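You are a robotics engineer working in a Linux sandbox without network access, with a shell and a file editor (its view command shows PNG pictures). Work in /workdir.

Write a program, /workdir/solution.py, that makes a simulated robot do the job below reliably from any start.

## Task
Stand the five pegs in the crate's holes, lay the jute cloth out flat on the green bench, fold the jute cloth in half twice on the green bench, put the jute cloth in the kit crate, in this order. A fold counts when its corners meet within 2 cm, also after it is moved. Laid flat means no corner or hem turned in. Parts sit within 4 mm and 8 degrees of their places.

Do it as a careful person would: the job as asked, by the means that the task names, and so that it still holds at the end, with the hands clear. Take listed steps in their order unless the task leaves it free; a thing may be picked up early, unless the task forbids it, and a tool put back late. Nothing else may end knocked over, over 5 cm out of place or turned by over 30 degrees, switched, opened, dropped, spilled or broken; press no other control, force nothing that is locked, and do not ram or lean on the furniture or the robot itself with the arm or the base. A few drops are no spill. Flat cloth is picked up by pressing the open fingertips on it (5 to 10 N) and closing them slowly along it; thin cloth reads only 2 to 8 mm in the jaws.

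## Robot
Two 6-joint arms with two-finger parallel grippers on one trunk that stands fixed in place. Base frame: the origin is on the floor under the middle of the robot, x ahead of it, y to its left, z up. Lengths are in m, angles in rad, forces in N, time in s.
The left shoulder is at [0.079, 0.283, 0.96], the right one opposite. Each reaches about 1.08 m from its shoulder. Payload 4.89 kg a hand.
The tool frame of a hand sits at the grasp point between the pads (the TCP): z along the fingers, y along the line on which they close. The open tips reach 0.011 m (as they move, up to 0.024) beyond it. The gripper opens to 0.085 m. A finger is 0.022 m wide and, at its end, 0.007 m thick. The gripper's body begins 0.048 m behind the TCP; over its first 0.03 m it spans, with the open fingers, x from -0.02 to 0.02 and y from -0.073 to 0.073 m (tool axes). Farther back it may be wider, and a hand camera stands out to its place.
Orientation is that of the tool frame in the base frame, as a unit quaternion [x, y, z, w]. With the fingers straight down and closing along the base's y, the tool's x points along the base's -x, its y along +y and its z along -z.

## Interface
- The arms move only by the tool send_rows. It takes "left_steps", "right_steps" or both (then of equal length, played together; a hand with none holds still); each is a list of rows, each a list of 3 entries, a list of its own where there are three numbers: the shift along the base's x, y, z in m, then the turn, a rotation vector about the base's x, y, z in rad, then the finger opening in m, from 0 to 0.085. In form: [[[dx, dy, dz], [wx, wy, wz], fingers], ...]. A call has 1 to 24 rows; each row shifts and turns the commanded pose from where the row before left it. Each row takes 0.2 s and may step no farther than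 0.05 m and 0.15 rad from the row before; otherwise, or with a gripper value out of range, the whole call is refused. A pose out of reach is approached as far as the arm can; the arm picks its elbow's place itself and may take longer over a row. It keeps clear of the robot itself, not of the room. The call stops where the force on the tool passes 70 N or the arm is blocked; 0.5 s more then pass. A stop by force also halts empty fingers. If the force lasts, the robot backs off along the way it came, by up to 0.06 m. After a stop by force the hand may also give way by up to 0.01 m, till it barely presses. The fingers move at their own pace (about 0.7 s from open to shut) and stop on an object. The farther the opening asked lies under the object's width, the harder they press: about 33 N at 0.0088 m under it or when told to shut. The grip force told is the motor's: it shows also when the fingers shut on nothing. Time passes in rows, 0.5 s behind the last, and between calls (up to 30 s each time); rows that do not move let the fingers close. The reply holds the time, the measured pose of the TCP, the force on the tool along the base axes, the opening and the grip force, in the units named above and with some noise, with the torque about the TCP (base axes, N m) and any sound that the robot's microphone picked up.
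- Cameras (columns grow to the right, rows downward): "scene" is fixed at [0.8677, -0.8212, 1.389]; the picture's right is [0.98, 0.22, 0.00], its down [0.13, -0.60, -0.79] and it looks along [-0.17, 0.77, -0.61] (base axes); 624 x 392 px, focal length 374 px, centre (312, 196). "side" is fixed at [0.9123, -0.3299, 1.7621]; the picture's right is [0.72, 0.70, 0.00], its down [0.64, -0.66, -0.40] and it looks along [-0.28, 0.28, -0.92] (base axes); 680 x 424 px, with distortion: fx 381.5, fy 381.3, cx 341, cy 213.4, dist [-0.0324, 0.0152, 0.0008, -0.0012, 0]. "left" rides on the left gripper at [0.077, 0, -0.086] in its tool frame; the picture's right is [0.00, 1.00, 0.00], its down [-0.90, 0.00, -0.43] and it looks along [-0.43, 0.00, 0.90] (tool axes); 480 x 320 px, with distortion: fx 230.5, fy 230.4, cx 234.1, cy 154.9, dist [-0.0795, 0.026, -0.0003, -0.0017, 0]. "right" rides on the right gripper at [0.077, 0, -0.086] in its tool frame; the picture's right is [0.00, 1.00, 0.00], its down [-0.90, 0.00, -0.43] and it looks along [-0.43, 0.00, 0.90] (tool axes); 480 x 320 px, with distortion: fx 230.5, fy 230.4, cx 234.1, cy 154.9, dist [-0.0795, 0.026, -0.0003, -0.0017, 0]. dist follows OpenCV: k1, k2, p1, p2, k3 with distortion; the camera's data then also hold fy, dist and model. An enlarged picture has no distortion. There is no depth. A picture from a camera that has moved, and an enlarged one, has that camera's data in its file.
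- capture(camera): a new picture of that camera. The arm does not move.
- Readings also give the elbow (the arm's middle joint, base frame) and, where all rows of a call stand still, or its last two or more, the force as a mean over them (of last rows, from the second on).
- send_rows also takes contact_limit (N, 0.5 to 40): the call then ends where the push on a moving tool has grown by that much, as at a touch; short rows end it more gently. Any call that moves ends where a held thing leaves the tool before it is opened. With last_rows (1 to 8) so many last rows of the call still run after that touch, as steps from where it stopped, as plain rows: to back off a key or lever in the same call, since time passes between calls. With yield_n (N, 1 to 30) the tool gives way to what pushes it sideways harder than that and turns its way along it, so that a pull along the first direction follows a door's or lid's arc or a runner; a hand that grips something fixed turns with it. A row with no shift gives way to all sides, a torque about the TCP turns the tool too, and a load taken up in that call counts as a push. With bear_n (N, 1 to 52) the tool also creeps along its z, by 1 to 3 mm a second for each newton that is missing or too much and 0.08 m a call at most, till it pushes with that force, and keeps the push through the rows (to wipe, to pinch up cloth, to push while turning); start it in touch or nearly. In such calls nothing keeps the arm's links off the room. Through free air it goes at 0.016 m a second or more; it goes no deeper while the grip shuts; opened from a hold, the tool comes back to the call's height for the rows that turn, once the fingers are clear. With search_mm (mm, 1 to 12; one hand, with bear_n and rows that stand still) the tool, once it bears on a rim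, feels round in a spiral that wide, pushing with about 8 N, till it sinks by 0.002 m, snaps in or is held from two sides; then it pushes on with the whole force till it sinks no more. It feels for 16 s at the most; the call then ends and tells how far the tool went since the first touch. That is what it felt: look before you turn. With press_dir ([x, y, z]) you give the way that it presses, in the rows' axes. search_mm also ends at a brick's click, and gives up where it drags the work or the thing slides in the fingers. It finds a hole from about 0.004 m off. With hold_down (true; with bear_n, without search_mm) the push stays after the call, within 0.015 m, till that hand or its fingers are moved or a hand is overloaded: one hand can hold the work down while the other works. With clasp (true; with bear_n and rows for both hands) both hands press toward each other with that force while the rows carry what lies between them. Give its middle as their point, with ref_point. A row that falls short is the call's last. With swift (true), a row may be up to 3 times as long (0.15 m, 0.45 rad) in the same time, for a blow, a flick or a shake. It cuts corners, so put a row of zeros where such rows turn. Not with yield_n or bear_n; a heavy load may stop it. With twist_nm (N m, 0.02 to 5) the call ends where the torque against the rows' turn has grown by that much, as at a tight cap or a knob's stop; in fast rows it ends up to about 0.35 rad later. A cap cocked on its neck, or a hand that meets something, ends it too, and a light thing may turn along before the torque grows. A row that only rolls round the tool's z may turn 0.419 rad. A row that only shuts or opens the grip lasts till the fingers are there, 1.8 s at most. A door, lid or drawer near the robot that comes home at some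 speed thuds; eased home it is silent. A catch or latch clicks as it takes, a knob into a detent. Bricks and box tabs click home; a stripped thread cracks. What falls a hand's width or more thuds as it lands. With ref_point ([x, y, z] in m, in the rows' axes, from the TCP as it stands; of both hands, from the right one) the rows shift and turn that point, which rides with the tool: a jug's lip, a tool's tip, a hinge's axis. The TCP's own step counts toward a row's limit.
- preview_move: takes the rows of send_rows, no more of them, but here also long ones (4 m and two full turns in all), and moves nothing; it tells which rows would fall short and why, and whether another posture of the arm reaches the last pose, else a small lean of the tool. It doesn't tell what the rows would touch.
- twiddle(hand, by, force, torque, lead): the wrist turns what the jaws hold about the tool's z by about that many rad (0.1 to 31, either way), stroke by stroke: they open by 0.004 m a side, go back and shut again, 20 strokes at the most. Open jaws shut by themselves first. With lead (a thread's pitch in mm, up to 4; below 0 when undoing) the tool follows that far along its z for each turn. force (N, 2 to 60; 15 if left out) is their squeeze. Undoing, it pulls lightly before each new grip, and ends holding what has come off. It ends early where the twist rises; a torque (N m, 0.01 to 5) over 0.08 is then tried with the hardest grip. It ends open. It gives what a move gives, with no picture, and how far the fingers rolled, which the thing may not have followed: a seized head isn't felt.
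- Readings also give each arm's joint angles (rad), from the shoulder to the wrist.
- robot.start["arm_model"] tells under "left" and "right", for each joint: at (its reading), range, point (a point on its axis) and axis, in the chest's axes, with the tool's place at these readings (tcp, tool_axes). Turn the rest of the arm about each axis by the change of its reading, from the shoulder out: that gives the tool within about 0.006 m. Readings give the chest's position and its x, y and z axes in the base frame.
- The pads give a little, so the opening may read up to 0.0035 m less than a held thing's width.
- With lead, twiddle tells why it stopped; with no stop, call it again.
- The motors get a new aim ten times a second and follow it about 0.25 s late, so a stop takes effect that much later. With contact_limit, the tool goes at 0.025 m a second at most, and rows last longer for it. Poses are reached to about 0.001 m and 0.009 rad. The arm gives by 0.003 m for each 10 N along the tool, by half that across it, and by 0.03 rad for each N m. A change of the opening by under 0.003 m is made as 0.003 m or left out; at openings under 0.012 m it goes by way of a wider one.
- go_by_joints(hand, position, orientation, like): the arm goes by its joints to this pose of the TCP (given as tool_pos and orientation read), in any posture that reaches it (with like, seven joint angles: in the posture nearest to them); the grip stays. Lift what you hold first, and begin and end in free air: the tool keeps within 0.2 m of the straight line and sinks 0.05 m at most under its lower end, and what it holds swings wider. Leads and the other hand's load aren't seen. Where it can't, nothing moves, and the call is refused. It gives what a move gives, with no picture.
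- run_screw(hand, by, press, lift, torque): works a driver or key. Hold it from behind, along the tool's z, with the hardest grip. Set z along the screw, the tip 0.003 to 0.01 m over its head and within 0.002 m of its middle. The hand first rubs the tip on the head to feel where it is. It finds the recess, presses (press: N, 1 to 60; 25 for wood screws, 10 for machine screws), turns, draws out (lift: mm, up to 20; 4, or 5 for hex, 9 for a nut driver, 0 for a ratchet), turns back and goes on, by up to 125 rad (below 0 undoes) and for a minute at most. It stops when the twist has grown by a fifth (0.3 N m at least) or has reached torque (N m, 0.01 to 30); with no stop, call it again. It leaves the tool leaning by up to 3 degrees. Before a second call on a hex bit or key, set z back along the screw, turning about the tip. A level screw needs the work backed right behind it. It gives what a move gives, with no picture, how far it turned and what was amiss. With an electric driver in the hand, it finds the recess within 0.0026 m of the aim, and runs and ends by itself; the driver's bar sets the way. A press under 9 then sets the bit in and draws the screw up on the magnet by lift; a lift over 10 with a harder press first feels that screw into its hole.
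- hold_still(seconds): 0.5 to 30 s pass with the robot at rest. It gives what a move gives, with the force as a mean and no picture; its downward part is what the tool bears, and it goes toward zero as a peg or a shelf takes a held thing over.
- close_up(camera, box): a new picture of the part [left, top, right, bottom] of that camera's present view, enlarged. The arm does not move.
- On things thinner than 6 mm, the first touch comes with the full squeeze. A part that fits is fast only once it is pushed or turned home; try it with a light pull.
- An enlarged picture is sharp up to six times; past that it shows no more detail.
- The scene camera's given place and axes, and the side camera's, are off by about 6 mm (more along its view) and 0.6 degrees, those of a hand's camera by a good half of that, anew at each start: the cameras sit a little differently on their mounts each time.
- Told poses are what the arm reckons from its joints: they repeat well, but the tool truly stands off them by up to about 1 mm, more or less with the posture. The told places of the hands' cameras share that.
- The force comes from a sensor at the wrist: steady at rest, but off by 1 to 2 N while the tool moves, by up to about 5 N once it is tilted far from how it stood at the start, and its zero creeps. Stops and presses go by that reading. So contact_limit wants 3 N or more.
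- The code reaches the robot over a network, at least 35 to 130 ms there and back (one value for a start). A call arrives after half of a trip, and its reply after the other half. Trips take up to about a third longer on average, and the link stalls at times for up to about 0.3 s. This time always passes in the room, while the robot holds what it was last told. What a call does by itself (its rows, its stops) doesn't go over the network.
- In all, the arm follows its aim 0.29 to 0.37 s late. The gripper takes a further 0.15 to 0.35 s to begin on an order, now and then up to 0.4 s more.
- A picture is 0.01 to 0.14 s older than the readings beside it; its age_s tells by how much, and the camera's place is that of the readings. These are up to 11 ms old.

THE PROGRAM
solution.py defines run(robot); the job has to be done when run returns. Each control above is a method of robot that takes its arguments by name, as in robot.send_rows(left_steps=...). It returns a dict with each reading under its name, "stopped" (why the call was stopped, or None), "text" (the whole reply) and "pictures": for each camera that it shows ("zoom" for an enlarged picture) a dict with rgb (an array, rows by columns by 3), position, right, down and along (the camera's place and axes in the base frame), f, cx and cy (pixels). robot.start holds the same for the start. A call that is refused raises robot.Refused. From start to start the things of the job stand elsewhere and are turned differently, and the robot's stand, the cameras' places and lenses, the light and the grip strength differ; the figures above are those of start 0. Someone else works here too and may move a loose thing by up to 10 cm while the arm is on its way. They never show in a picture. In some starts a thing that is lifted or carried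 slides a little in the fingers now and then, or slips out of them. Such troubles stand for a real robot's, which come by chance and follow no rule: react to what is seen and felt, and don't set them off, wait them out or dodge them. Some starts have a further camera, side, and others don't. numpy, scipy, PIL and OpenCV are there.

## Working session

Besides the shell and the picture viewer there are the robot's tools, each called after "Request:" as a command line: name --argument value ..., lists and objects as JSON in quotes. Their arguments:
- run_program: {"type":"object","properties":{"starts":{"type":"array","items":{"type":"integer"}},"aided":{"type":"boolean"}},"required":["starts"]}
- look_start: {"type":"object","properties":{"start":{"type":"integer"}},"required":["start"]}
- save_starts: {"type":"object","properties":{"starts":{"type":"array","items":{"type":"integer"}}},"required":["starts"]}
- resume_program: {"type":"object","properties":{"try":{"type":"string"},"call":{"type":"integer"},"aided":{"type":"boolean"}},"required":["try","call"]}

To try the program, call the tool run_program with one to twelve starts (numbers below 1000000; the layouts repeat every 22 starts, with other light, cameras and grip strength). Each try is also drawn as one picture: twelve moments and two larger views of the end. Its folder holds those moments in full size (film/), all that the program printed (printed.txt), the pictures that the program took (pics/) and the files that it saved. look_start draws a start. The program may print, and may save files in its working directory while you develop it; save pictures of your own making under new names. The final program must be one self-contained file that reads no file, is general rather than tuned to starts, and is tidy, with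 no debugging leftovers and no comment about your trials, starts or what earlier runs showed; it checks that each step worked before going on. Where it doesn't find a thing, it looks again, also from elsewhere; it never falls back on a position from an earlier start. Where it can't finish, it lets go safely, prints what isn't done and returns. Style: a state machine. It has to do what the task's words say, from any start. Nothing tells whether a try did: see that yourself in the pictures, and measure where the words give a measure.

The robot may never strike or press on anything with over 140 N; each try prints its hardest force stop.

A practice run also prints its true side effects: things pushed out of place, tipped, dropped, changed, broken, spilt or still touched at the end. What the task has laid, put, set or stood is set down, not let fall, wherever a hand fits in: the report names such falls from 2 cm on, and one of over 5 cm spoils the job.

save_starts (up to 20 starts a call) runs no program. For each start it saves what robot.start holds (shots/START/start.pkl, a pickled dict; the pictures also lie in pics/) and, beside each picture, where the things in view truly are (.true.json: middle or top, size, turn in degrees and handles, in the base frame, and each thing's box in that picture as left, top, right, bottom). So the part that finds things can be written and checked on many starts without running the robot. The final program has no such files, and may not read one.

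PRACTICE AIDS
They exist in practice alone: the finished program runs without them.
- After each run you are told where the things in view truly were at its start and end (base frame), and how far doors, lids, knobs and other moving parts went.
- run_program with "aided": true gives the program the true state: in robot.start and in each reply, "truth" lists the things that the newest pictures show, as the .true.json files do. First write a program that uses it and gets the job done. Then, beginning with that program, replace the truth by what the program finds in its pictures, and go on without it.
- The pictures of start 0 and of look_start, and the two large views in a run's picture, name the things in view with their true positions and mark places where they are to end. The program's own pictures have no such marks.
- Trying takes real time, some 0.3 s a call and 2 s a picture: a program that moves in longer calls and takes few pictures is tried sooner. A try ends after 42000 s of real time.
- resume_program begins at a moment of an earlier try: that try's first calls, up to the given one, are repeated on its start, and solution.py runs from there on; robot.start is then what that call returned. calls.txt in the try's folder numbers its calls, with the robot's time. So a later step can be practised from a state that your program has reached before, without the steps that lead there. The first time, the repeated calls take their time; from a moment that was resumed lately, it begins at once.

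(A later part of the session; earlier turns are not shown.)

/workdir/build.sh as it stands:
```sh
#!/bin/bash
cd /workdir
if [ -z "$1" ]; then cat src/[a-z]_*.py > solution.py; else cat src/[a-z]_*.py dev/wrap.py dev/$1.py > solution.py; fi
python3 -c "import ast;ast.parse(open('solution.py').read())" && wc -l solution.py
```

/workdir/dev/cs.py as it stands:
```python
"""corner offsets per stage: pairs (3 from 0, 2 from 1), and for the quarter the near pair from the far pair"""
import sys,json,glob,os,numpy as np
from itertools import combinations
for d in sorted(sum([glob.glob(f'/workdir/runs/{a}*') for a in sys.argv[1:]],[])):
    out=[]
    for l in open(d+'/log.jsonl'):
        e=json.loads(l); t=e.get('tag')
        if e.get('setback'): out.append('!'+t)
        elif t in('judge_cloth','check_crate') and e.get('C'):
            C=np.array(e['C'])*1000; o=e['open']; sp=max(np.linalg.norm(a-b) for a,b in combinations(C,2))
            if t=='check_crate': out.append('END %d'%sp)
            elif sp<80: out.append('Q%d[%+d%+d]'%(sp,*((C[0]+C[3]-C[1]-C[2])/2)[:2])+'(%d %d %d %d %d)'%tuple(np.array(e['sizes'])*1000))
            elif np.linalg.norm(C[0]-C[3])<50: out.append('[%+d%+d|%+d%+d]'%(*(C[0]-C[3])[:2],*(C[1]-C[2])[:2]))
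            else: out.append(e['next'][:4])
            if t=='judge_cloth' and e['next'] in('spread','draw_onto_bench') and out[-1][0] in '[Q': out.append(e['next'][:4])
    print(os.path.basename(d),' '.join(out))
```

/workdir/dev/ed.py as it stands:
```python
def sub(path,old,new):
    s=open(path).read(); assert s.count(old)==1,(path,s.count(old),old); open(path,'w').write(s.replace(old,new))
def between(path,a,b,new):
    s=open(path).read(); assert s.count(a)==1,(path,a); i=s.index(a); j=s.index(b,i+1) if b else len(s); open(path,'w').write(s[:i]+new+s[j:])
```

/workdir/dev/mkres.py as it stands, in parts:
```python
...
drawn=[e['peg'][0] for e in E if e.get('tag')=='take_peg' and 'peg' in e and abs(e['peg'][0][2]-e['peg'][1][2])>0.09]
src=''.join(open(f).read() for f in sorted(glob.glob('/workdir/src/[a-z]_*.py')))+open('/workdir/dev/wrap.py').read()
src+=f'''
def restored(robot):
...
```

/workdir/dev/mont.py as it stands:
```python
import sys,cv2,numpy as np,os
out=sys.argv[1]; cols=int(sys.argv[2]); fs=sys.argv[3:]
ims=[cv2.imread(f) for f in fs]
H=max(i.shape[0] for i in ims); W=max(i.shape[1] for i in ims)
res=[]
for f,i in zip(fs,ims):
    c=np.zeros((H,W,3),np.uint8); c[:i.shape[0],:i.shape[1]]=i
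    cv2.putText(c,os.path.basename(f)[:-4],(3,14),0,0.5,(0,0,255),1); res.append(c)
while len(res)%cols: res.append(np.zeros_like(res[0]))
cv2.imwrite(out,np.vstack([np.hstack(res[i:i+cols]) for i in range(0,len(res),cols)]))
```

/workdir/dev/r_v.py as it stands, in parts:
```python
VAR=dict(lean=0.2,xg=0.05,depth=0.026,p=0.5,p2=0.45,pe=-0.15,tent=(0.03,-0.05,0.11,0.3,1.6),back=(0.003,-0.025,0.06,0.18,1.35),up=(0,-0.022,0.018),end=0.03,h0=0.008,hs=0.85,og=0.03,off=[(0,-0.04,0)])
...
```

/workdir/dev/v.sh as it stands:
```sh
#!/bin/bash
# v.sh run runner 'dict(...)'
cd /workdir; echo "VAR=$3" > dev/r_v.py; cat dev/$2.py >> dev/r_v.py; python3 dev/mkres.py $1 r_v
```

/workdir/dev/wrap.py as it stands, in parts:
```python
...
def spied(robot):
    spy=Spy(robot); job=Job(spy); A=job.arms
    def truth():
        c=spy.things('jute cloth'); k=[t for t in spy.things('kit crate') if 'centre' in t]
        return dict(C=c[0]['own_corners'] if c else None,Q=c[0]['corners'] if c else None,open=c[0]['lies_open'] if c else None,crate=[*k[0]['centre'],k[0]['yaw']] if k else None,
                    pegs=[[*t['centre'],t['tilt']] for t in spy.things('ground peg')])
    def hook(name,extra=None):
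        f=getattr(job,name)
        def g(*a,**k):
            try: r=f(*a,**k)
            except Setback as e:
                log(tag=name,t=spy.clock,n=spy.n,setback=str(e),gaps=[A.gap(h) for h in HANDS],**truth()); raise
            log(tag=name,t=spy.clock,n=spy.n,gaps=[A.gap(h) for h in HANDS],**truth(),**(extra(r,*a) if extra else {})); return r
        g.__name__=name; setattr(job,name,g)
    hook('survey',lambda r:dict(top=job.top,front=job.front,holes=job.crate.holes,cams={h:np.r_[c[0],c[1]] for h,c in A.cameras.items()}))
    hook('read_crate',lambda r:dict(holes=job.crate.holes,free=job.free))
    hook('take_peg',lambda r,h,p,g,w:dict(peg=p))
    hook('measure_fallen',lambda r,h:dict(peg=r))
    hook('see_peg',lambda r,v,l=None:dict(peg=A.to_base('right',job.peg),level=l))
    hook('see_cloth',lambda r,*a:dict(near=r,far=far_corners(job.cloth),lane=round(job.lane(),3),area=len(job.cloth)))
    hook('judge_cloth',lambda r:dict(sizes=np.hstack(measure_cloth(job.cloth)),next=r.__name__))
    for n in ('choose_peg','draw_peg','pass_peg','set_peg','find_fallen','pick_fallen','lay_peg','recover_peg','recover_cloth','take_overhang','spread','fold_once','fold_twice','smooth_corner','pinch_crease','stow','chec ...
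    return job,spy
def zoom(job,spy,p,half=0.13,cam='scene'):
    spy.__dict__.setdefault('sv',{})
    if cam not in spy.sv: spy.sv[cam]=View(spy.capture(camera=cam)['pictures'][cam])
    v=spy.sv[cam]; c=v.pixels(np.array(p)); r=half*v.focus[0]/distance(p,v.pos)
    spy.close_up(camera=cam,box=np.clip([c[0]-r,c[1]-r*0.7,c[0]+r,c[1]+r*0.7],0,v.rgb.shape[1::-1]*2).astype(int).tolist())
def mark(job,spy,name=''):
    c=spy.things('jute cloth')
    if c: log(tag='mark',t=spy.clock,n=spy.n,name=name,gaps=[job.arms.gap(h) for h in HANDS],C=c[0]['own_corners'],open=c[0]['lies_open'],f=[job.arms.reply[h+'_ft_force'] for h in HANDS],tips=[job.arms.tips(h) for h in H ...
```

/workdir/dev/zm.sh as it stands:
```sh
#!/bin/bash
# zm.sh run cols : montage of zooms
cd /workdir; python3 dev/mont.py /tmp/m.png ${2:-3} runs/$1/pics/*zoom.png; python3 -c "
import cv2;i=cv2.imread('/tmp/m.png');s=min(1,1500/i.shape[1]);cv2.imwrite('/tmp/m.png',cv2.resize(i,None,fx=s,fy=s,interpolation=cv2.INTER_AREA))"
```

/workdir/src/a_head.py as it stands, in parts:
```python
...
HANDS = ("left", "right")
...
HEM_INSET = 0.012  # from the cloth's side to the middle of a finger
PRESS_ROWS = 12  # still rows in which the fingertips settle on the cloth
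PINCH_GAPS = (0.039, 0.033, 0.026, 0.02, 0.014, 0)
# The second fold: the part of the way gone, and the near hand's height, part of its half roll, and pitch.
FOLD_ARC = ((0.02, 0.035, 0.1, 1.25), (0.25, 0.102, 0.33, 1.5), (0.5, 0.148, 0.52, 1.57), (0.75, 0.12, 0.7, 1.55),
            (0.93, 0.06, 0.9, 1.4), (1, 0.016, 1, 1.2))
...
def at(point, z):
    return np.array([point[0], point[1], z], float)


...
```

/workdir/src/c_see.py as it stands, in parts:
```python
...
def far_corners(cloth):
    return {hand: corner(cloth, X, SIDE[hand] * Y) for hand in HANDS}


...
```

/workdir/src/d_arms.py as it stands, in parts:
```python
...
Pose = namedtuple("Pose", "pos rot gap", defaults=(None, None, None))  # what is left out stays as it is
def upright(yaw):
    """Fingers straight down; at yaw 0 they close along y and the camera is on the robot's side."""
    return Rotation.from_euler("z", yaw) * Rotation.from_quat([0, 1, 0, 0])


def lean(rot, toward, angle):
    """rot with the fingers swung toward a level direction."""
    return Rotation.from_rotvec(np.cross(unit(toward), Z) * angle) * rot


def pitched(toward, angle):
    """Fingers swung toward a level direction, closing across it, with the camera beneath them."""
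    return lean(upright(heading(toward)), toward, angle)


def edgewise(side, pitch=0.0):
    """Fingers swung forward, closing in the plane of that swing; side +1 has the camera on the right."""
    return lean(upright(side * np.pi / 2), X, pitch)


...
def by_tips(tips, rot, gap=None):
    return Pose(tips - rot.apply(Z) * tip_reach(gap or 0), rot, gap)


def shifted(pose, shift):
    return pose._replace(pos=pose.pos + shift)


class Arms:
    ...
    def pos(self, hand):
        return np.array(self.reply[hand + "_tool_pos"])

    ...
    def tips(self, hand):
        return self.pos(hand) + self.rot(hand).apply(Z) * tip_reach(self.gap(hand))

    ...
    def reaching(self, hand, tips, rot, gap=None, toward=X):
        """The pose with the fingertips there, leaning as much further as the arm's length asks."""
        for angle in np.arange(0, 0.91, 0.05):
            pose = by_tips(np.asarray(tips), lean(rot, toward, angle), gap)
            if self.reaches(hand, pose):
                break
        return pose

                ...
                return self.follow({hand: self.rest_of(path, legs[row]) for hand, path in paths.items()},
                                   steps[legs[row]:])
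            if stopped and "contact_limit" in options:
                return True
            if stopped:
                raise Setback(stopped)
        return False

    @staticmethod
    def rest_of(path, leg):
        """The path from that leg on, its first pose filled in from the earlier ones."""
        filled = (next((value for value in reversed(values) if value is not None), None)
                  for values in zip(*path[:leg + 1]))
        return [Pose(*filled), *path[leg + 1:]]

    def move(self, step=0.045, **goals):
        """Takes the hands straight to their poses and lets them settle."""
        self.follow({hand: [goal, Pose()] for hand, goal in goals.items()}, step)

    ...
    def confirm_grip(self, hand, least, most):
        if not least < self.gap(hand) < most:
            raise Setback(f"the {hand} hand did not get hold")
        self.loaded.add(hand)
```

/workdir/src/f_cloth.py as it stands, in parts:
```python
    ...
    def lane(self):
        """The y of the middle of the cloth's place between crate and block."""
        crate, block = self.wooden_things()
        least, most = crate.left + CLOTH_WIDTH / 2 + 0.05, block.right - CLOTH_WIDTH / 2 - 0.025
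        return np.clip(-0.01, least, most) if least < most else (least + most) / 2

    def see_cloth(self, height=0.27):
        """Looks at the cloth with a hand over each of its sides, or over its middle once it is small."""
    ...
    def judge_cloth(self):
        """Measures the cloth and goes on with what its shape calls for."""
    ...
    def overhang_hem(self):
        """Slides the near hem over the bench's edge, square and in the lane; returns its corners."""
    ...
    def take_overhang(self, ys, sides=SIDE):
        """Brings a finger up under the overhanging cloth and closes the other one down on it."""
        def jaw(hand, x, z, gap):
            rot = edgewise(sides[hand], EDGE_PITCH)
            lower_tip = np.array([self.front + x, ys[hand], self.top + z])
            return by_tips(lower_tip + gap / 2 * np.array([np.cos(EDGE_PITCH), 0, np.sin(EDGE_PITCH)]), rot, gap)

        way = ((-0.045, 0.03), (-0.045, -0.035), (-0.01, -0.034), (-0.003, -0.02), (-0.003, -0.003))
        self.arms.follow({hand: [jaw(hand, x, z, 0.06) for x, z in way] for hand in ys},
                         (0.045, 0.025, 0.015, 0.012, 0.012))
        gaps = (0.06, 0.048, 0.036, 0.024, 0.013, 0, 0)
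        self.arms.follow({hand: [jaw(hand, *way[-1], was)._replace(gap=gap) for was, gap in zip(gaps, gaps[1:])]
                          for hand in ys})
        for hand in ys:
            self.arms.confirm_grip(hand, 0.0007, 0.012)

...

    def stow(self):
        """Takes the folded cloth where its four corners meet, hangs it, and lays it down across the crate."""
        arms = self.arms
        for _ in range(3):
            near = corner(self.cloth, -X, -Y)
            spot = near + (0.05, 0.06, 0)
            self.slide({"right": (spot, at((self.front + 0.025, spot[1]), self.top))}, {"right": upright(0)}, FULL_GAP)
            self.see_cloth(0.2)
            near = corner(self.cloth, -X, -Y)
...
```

View /tmp/m.png

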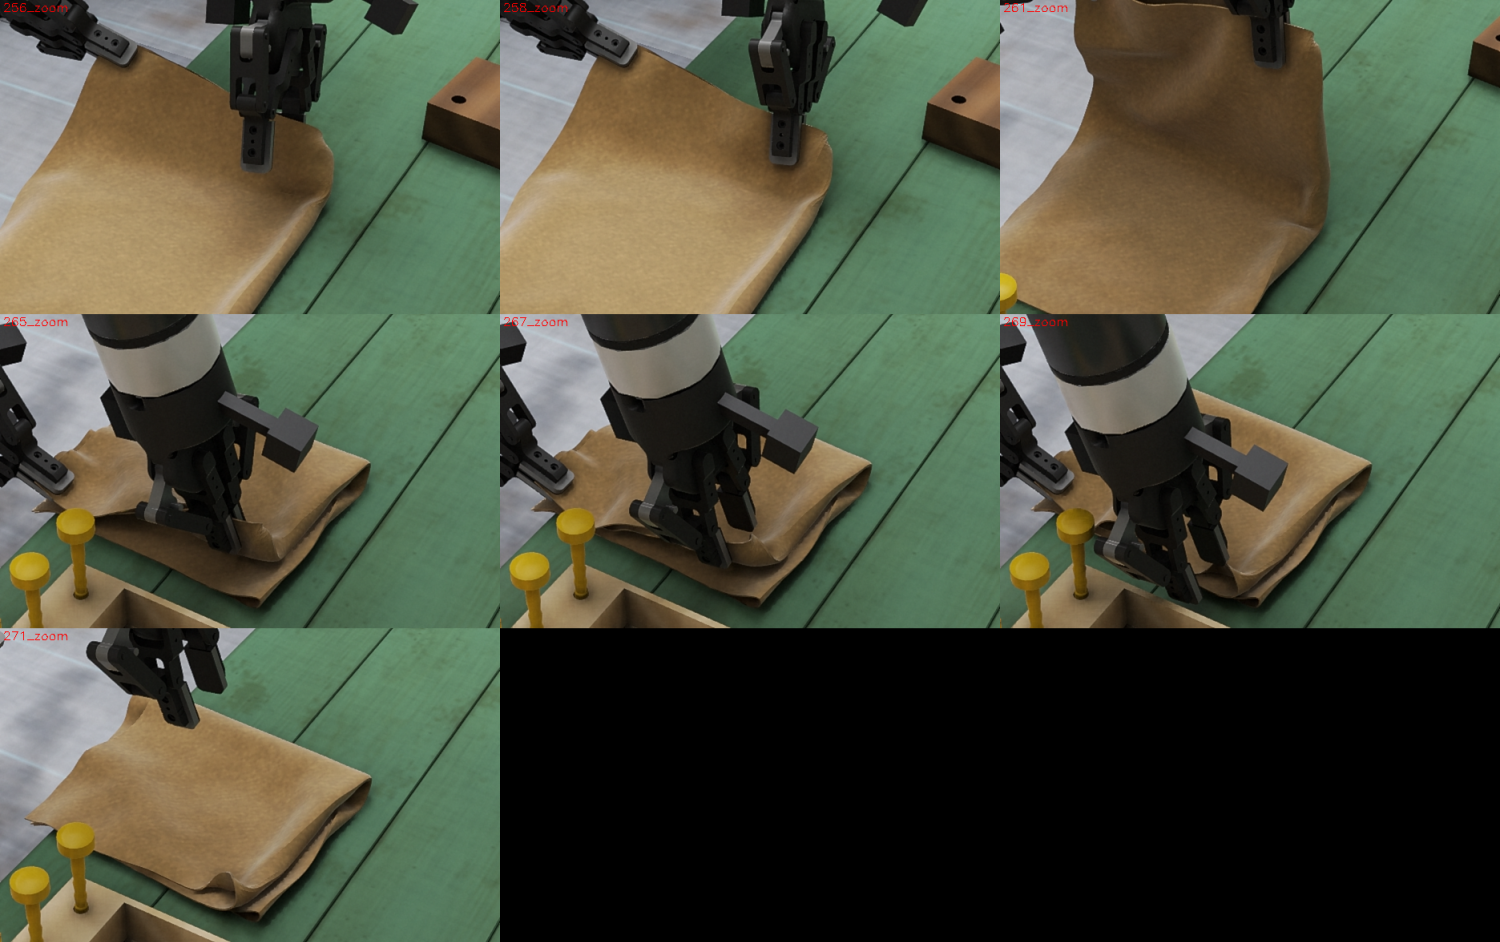

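```bash
cd /workdir && cat > /tmp/e.py <<'EOF'
import sys; sys.path.insert(0,'dev')
from ed import *
between('src/f_cloth.py','    @staticmethod\n    def pinch_pose','    def stow(self)','''    def take_side(self, near, far):
        """Lifts the near corners, which the right hand holds, for the left hand's outer finger to go in under the side."""
        def jaw(y, z, gap):
            outer_tip = at(far + (-SIDE_GRIP, y, 0), self.top + z)
            rot = lean(upright(0), -Y, SIDE_PITCH)
            return by_tips(outer_tip - rot.apply(Y) * gap / 2, rot, gap)

        arms = self.arms
        arms.follow({"right": [rolled(near + (0.003, -0.003, 0.04), 0.08, 1.25), rolled(near + (0.03, -0.05, 0.11), 0.3, 1.6)],
                     "left": [Pose(), jaw(0.03, 0.12, 0.06)]}, 0.025)
        arms.follow({"left": [jaw(y, z, 0.06) for y, z in WAY_IN]}, (0.03, 0.015, 0.015, 0.015))
        arms.follow({"right": [rolled(near + (0.003, -0.025, 0.06), 0.18, 1.35), Pose()], "left": [jaw(*UP, 0.06), Pose()]}, 0.02)
        arms.follow({"left": [jaw(*UP, was)._replace(gap=gap) for was, gap in zip(CLOSING, CLOSING[1:])]})
        arms.confirm_grip("left", 0.0018, 0.012)

    def fold_twice(self):
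        """Lays the left half on the right one; the right hand holds its two near corners and rolls over with them."""
        arms = self.arms
        hem = self.overhang_hem()
        far = far_corners(self.cloth)
        arms.move(left=Pose(far["left"] + (0, 0.06, 0.22), upright(0), 0.06))
        self.take_overhang({"right": hem["left"][1] - HEM_INSET}, {"right": 1})
        start = {"right": at(arms.tips("right"), self.top), "left": at(far["left"] - (SIDE_GRIP, SIDE_DEPTH, 0), self.top)}
        end = {"right": np.array([start["right"][0] + 0.009 + hem["right"][0] - hem["left"][0], hem["right"][1] + HEM_INSET, self.top]),
               "left": at(far["right"] + (-SIDE_GRIP, SIDE_DEPTH, 0), self.top)}
        outward = arms.outward("left", end["left"])
        paths = {hand: [] for hand in HANDS}
        for part, height, roll, pitch in FOLD_ARC:
            spot = {hand: start[hand] + part * (end[hand] - start[hand]) for hand in HANDS}
            paths["right"].append(rolled(spot["right"] + height * Z, roll, pitch))
            paths["left"].append(arms.reaching("left", spot["left"] + (0.008 + 0.85 * height) * Z,
                                               lean(upright(0), -Y, SIDE_PITCH + (PE - SIDE_PITCH) * part), toward=outward))
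        home = {"right": by_tips(start["right"] + (0.035, 0, 0.018), edgewise(1, 0.8)),
                "left": by_tips(start["left"] + 0.02 * Z, lean(upright(0), -Y, SIDE_PITCH))}
        self.way_back = {hand: [shifted(home[hand], 0.025 * Z), home[hand]] for hand in HANDS}
        self.take_side(start["right"], far["left"])
        self.way_back = {hand: paths[hand][::-1] + self.way_back[hand] for hand in HANDS}
        arms.follow(paths, 0.03)
        self.way_back = {}
        arms.follow({"left": [Pose(gap=OG)]})
        arms.follow({"left": [arms.reaching("left", at(far["right"] + (x-SIDE_GRIP, y, 0), self.top + z), lean(upright(0), -Y, p), OG, outward)
                              for x, y, z, p in STROKE]}, 0.012)
        near, far = arms.pos("right"), arms.pos("left")
        arms.follow({"right": [Pose(gap=0.015), Pose(near + (-0.04, 0, 0.012)), Pose(near + (-0.05, 0, 0.12))],
                     "left": [Pose(), Pose(far + (0, 0.005, 0.04)), Pose(far + (-0.02, 0.05, 0.12))]}, (0.02, 0.02, 0.045))
        arms.move(left=Pose(arms.pos("left") + 0.3 * Y, pitched(X, 0.5)))
        self.folds = 2
        return self.judge_cloth

''')
sub('src/f_cloth.py','''        gaps = (0.06, 0.048, 0.036, 0.024, 0.013, 0, 0)
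        self.arms.follow({hand: [jaw(hand, *way[-1], was)._replace(gap=gap) for was, gap in zip(gaps, gaps[1:])]''','''        self.arms.follow({hand: [jaw(hand, *way[-1], was)._replace(gap=gap) for was, gap in zip(CLOSING, CLOSING[1:])]''')
sub('src/a_head.py','PINCH_GAPS = (0.039, 0.033, 0.026, 0.02, 0.014, 0)\n','''CLOSING = (0.06, 0.048, 0.036, 0.024, 0.013, 0, 0)  # the openings by which one finger closes on the other
SIDE_PITCH = 0.4  # of the hand that takes the once folded cloth by its side
SIDE_GRIP, SIDE_DEPTH = 0.05, 0.028  # from the crease to that grip, and from the side to the fingertips
WAY_IN = ((0.005, 0.016), (-0.008, 0.006), (-0.026, 0.006), (-0.026, 0.006))
UP = (-0.046, 0.024)
PE, OG = -0.1, 0.024
STROKE = ((0, 0.015, 0.014, -0.1), (0, -0.008, 0.01, 0),  (0, -0.008, 0.01, 0))
''')
sub('src/a_head.py','((0.02, 0.035, 0.1, 1.25), (0.25','((0.25')
sub('src/d_arms.py','def shifted(pose','''def rolled(tips, roll, pitch):
    """The pose of shut fingers that took cloth at the bench's edge and have since made that part of a half roll."""
    return by_tips(tips, edgewise(1, pitch) * Rotation.from_rotvec(Z * np.pi * roll))


def shifted(pose''')
sub('dev/wrap.py',"'smooth_corner','pinch_crease'","'take_side'")
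EOF
python3 /tmp/e.py
cat > dev/r_f4.py <<'EOF'
def run(robot):
    globals().update(VAR.get('g',{}))
    job,spy=restored(robot); job.folds=1; A=job.arms
    job.overhang_hem=lambda: job.see_cloth(0.2)
    follow=A.follow; n=[0]
    def fol(paths,*a,**k):
        r=follow(paths,*a,**k); n[0]+=1
        if n[0] in VAR.get('z',()):
            t=A.tips('left'); zoom(job,spy,(job.front+0.13,t[1],job.top+0.04),0.15); mark(job,spy,str(n[0]))
        return r
    A.follow=fol
    job.fold_twice()
    zoom(job,spy,(job.front+0.11,job.lane()-0.1,job.top),0.15); mark(job,spy,'end')
    job.judge_cloth()
EOF
dev/v.sh 040_start78 r_f4 'dict(z=(5,6,8,9,11))'; sed -n 200,212p runs/040_start78/calls.txt | cut -c1-150
```

```text
200 317.3 s capture
201 317.4 s capture
202 321.2 s send_rows
203 325.3 s send_rows
204 326.6 s send_rows
205 329.8 s send_rows
206 329.9 s capture
207 330.0 s capture
208 331.6 s send_rows
209 337.1 s send_rows
210 339.0 s send_rows
211 340.9 s send_rows
212 345.7 s send_rows
```

Request:
resume_program --try "040_start78" --call 204 --aided true

```text
start 78: the program ran to its end; ended at 366 s after 24 calls; force stops 0; side effects: none; picture: runs/057_start78/film.png
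truly, at the start (base frame, m): ground peg middle [0.817, 0.242, 0.798], turned -97.0 degrees; ground peg middle [0.859, 0.285, 0.798], turned -97.0 degrees; ground peg middle [0.889, 0.233, 0.798], turned -97.0 degrees; ground peg middle [0.931, 0.276, 0.798], turned -97.0 degrees; ground peg middle [0.96, 0.224, 0.798], turned -97.0 degrees; jute cloth middle [0.861, -0.03, 0.743], its own corners [[0.694, 0.107, 0.741], [0.747, -0.233, 0.742], [0.763, -0.129, 0.742], [0.847, 0.04, 0.743]], 55% lying open; green bench top [0.86, -0.01, 0.74], turned -90.0 degrees; kit crate top [0.839, -0.37, 0.745], turned -90.0 degrees; kit crate middle [0.82, -0.37, 0.76], turned -90.0 degrees; peg block middle [0.894, 0.259, 0.757], turned -97.0 degrees
truly, at the end (base frame, m): ground peg middle [0.678, -0.466, 0.798], turned 97.0 degrees; ground peg middle [0.678, -0.371, 0.798], turned 93.0 degrees; ground peg middle [0.677, -0.418, 0.798], turned 96.0 degrees; ground peg middle [0.678, -0.275, 0.798], turned 93.0 degrees; ground peg middle [0.677, -0.322, 0.798], turned 97.0 degrees; jute cloth middle [0.666, -0.113, 0.744], its own corners [[0.557, -0.194, 0.737], [0.565, -0.187, 0.731], [0.562, -0.187, 0.731], [0.561, -0.193, 0.731]], 26% lying open; green bench top [0.86, -0.01, 0.74], turned -90.0 degrees; kit crate top [0.839, -0.371, 0.745], turned -90.0 degrees; peg block middle [0.894, 0.259, 0.757], turned -97.0 degrees; kit crate middle [0.82, -0.371, 0.76], turned -90.0 degrees
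```

```bash
cd /workdir && dev/zm.sh 057_start78 3; python3 dev/lg.py 057_start78 | tail -16 | cut -c1-220
```

```text
 344.0 n 11 mark gaps [60.4  2.4] 6 tips [730.8 108.2 756.4 612.  107.6 841.6] f [-0.2 -0.4 -1.  -1.1 -2.7 -2.5]
            C [[591, 115, 851], [565, -187, 733], [563, -187, 733], [588, 111, 847]] open 0.46
 348.3 n 14 mark gaps [2.7 2.4] 8 tips [731.3 116.  762.8 586.5 131.4 799.3] f [-0.5 -0.1 -0.8 -0.5 -2.7 -1.3]
            C [[567, 142, 810], [566, -188, 733], [563, -188, 733], [565, 137, 809]] open 0.47
 348.3 n 14 take_side gaps [2.7 2.4]
 353.5 n 16 mark gaps [2.7 2.4] 9 tips [ 728.5 -168.   760.5  589.1 -175.5  755.1] f [-0.1 -0.7 -0.1 -0.3 -1.9 -1.1]
            C [[570, -189, 763], [565, -187, 732], [562, -187, 733], [567, -179, 763]] open 0.25
 356.8 n 19 mark gaps [23.6  2.4] 11 tips [ 729.2 -205.2  749.9  589.1 -175.5  755.1] f [ 0.2 -0.5  0.  -0.5 -1.9 -0.8]
            C [[570, -189, 763], [565, -187, 733], [562, -187, 734], [567, -180, 763]] open 0.26
 361.6 n 21 fold_twice gaps [23.6 14.4] crate [ 820. -371.] -90.0
            C [[557, -194, 737], [565, -187, 731], [562, -187, 731], [561, -193, 731]] open 0.26
 361.6 n 22 mark gaps [23.6 14.4] end tips [ 718.9  146.5  872.3  539.2 -175.   875.2] f [-0.3 -1.2  0.4 -0.6 -2.  -1.7]
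            C [[557, -194, 737], [565, -187, 731], [562, -187, 731], [561, -193, 731]] open 0.26
 365.5 n 24 see_cloth gaps [85.3 85.3] crate [ 820. -371.] -90.0 near [ 553.4  -23.7  560.1 -197.6] far [ 778.8  -29.   773.8 -205. ] lane -0.01 area 38299
            C [[557, -194, 737], [565, -187, 731], [562, -187, 731], [561, -193, 731]] open 0.26
 365.5 n 24 judge_cloth gaps [85.3 85.3] crate [ 820. -371.] -90.0 sizes [225.5 213.9 174.1 176.1   7.6] -> draw_onto_bench
```

View /tmp/m.png

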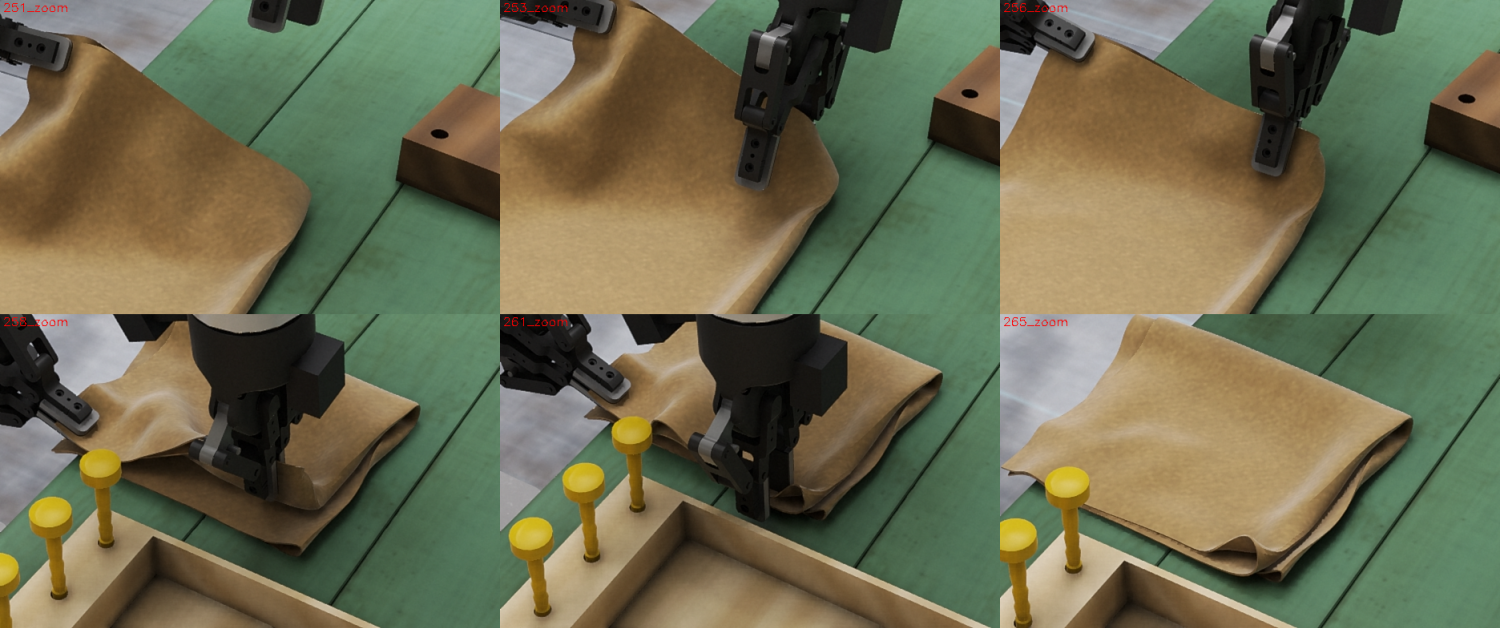

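```bash
cd /workdir && dev/v.sh 040_start78 r_f4 'dict(z=(9,11),g=dict(STROKE=((0, 0.015, 0.014, -0.1), (0, -0.004, 0.011, 0),(0.045, -0.004, 0.011, 0),(0.045, -0.004, 0.011, 0))))'
```

```text
(no output)
```

Request:
resume_program --try "040_start78" --call 204 --aided true

```text
start 78: the program ran to its end; ended at 367 s after 21 calls; force stops 0; side effects: none; picture: runs/058_start78/film.png
truly, at the start (base frame, m): ground peg middle [0.817, 0.242, 0.798], turned -97.0 degrees; ground peg middle [0.859, 0.285, 0.798], turned -97.0 degrees; ground peg middle [0.889, 0.233, 0.798], turned -97.0 degrees; ground peg middle [0.931, 0.276, 0.798], turned -97.0 degrees; ground peg middle [0.96, 0.224, 0.798], turned -97.0 degrees; jute cloth middle [0.861, -0.03, 0.743], its own corners [[0.694, 0.107, 0.741], [0.747, -0.233, 0.742], [0.763, -0.129, 0.742], [0.847, 0.04, 0.743]], 55% lying open; green bench top [0.86, -0.01, 0.74], turned -90.0 degrees; kit crate top [0.839, -0.37, 0.745], turned -90.0 degrees; kit crate middle [0.82, -0.37, 0.76], turned -90.0 degrees; peg block middle [0.894, 0.259, 0.757], turned -97.0 degrees
truly, at the end (base frame, m): ground peg middle [0.678, -0.466, 0.798], turned 97.0 degrees; ground peg middle [0.678, -0.371, 0.798], turned 93.0 degrees; ground peg middle [0.677, -0.418, 0.798], turned 96.0 degrees; ground peg middle [0.678, -0.275, 0.798], turned 93.0 degrees; ground peg middle [0.677, -0.322, 0.798], turned 97.0 degrees; jute cloth middle [0.682, -0.114, 0.746], its own corners [[0.6, -0.21, 0.745], [0.571, -0.189, 0.739], [0.568, -0.189, 0.741], [0.595, -0.209, 0.741]], 26% lying open; green bench top [0.86, -0.01, 0.74], turned -90.0 degrees; kit crate top [0.839, -0.371, 0.745],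 turned -90.0 degrees; peg block middle [0.894, 0.259, 0.757], turned -97.0 degrees; kit crate middle [0.82, -0.371, 0.76], turned -90.0 degrees
```

```bash
cd /workdir && dev/v.sh 040_start78 r_f4 'dict(z=(8,9,11),g=dict(SIDE_GRIP=0.035,SIDE_DEPTH=0.024,UP=(-0.044,0.024),STROKE=((0, 0.015, 0.014, -0.1), (0, -0.008, 0.01, 0),(0, -0.008, 0.01, 0))))'
```

```text
(no output)
```

Request:
resume_program --try "040_start78" --call 204 --aided true

```text
start 78: the program ran to its end; ended at 366 s after 22 calls; force stops 0; side effects: none; picture: runs/059_start78/film.png
truly, at the start (base frame, m): ground peg middle [0.817, 0.242, 0.798], turned -97.0 degrees; ground peg middle [0.859, 0.285, 0.798], turned -97.0 degrees; ground peg middle [0.889, 0.233, 0.798], turned -97.0 degrees; ground peg middle [0.931, 0.276, 0.798], turned -97.0 degrees; ground peg middle [0.96, 0.224, 0.798], turned -97.0 degrees; jute cloth middle [0.861, -0.03, 0.743], its own corners [[0.694, 0.107, 0.741], [0.747, -0.233, 0.742], [0.763, -0.129, 0.742], [0.847, 0.04, 0.743]], 55% lying open; green bench top [0.86, -0.01, 0.74], turned -90.0 degrees; kit crate top [0.839, -0.37, 0.745], turned -90.0 degrees; kit crate middle [0.82, -0.37, 0.76], turned -90.0 degrees; peg block middle [0.894, 0.259, 0.757], turned -97.0 degrees
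truly, at the end (base frame, m): ground peg middle [0.678, -0.466, 0.798], turned 97.0 degrees; ground peg middle [0.678, -0.371, 0.798], turned 93.0 degrees; ground peg middle [0.677, -0.418, 0.798], turned 96.0 degrees; ground peg middle [0.678, -0.275, 0.798], turned 93.0 degrees; ground peg middle [0.677, -0.322, 0.798], turned 97.0 degrees; jute cloth middle [0.666, -0.118, 0.745], its own corners [[0.548, -0.187, 0.727], [0.566, -0.18, 0.73], [0.564, -0.18, 0.73], [0.551, -0.177, 0.723]], 28% lying open; green bench top [0.86, -0.01, 0.74], turned -90.0 degrees; kit crate top [0.839, -0.371, 0.745], turned -90.0 degrees; peg block middle [0.894, 0.259, 0.757], turned -97.0 degrees; kit crate middle [0.82, -0.371, 0.76], turned -90.0 degrees
```

```bash
cd /workdir && python3 dev/mont.py /tmp/m.png 4 runs/059_start78/pics/*zoom.png runs/058_start78/pics/*zoom.png; python3 -c "
import cv2;i=cv2.imread('/tmp/m.png');s=min(1,1700/i.shape[1]);cv2.imwrite('/tmp/m.png',cv2.resize(i,None,fx=s,fy=s,interpolation=cv2.INTER_AREA))"; python3 dev/cs.py 058 059; python3 dev/lg.py 059_start78 take_side
```

```text
058_start78 Q38[+28-20](221 232 166 173 7) draw
059_start78 Q19[-15-2](224 202 175 188 10) draw
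 348.0 n 12 take_side gaps [5.6 2.4]
```

View /tmp/m.png

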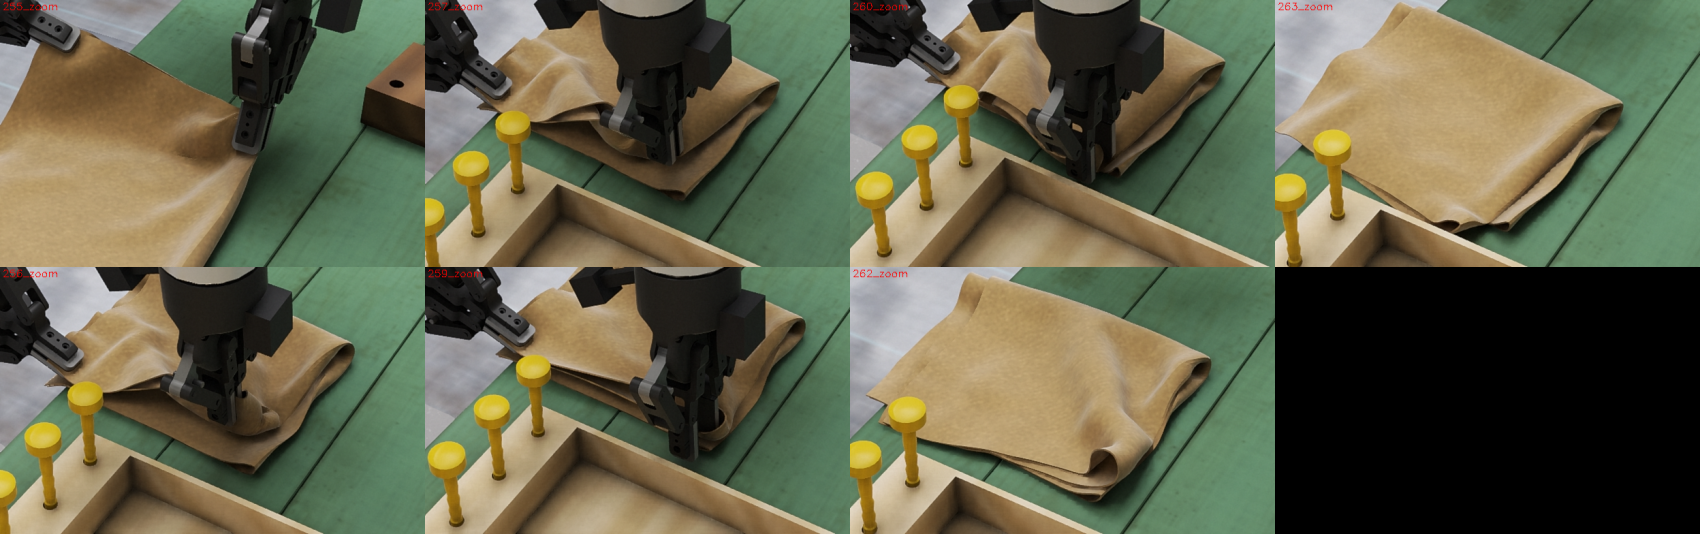

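```bash
cd /workdir && python3 dev/lg.py 058_start78 take_side; sed -i 's/^SIDE_PITCH = 0.4 /SIDE_PITCH = 0.5 /; s/^SIDE_GRIP, SIDE_DEPTH = 0.05, 0.028/SIDE_GRIP, SIDE_DEPTH = 0.062, 0.028/' src/a_head.py
cat > dev/r_all.py <<'EOF'
def run(robot):
    job,spy=spied(robot); A=job.arms
    def after(name,where,half):
        f=getattr(job,name)
        def g(*a,**k):
            try: return f(*a,**k)
            finally: zoom(job,spy,where(),half)
        g.__name__=name; setattr(job,name,g)
    after('take_side',lambda:A.tips('left')+(-0.03,0,0.02),0.12)
    after('fold_twice',lambda:(job.front+0.1,job.lane()-0.1,job.top),0.15)
    after('check_crate',lambda:job.crate.floor,0.15)
    job.run()
EOF
./build.sh r_all
```

```text
 347.5 n 10 take_side gaps [2.4 2.4]
1256 solution.py
```

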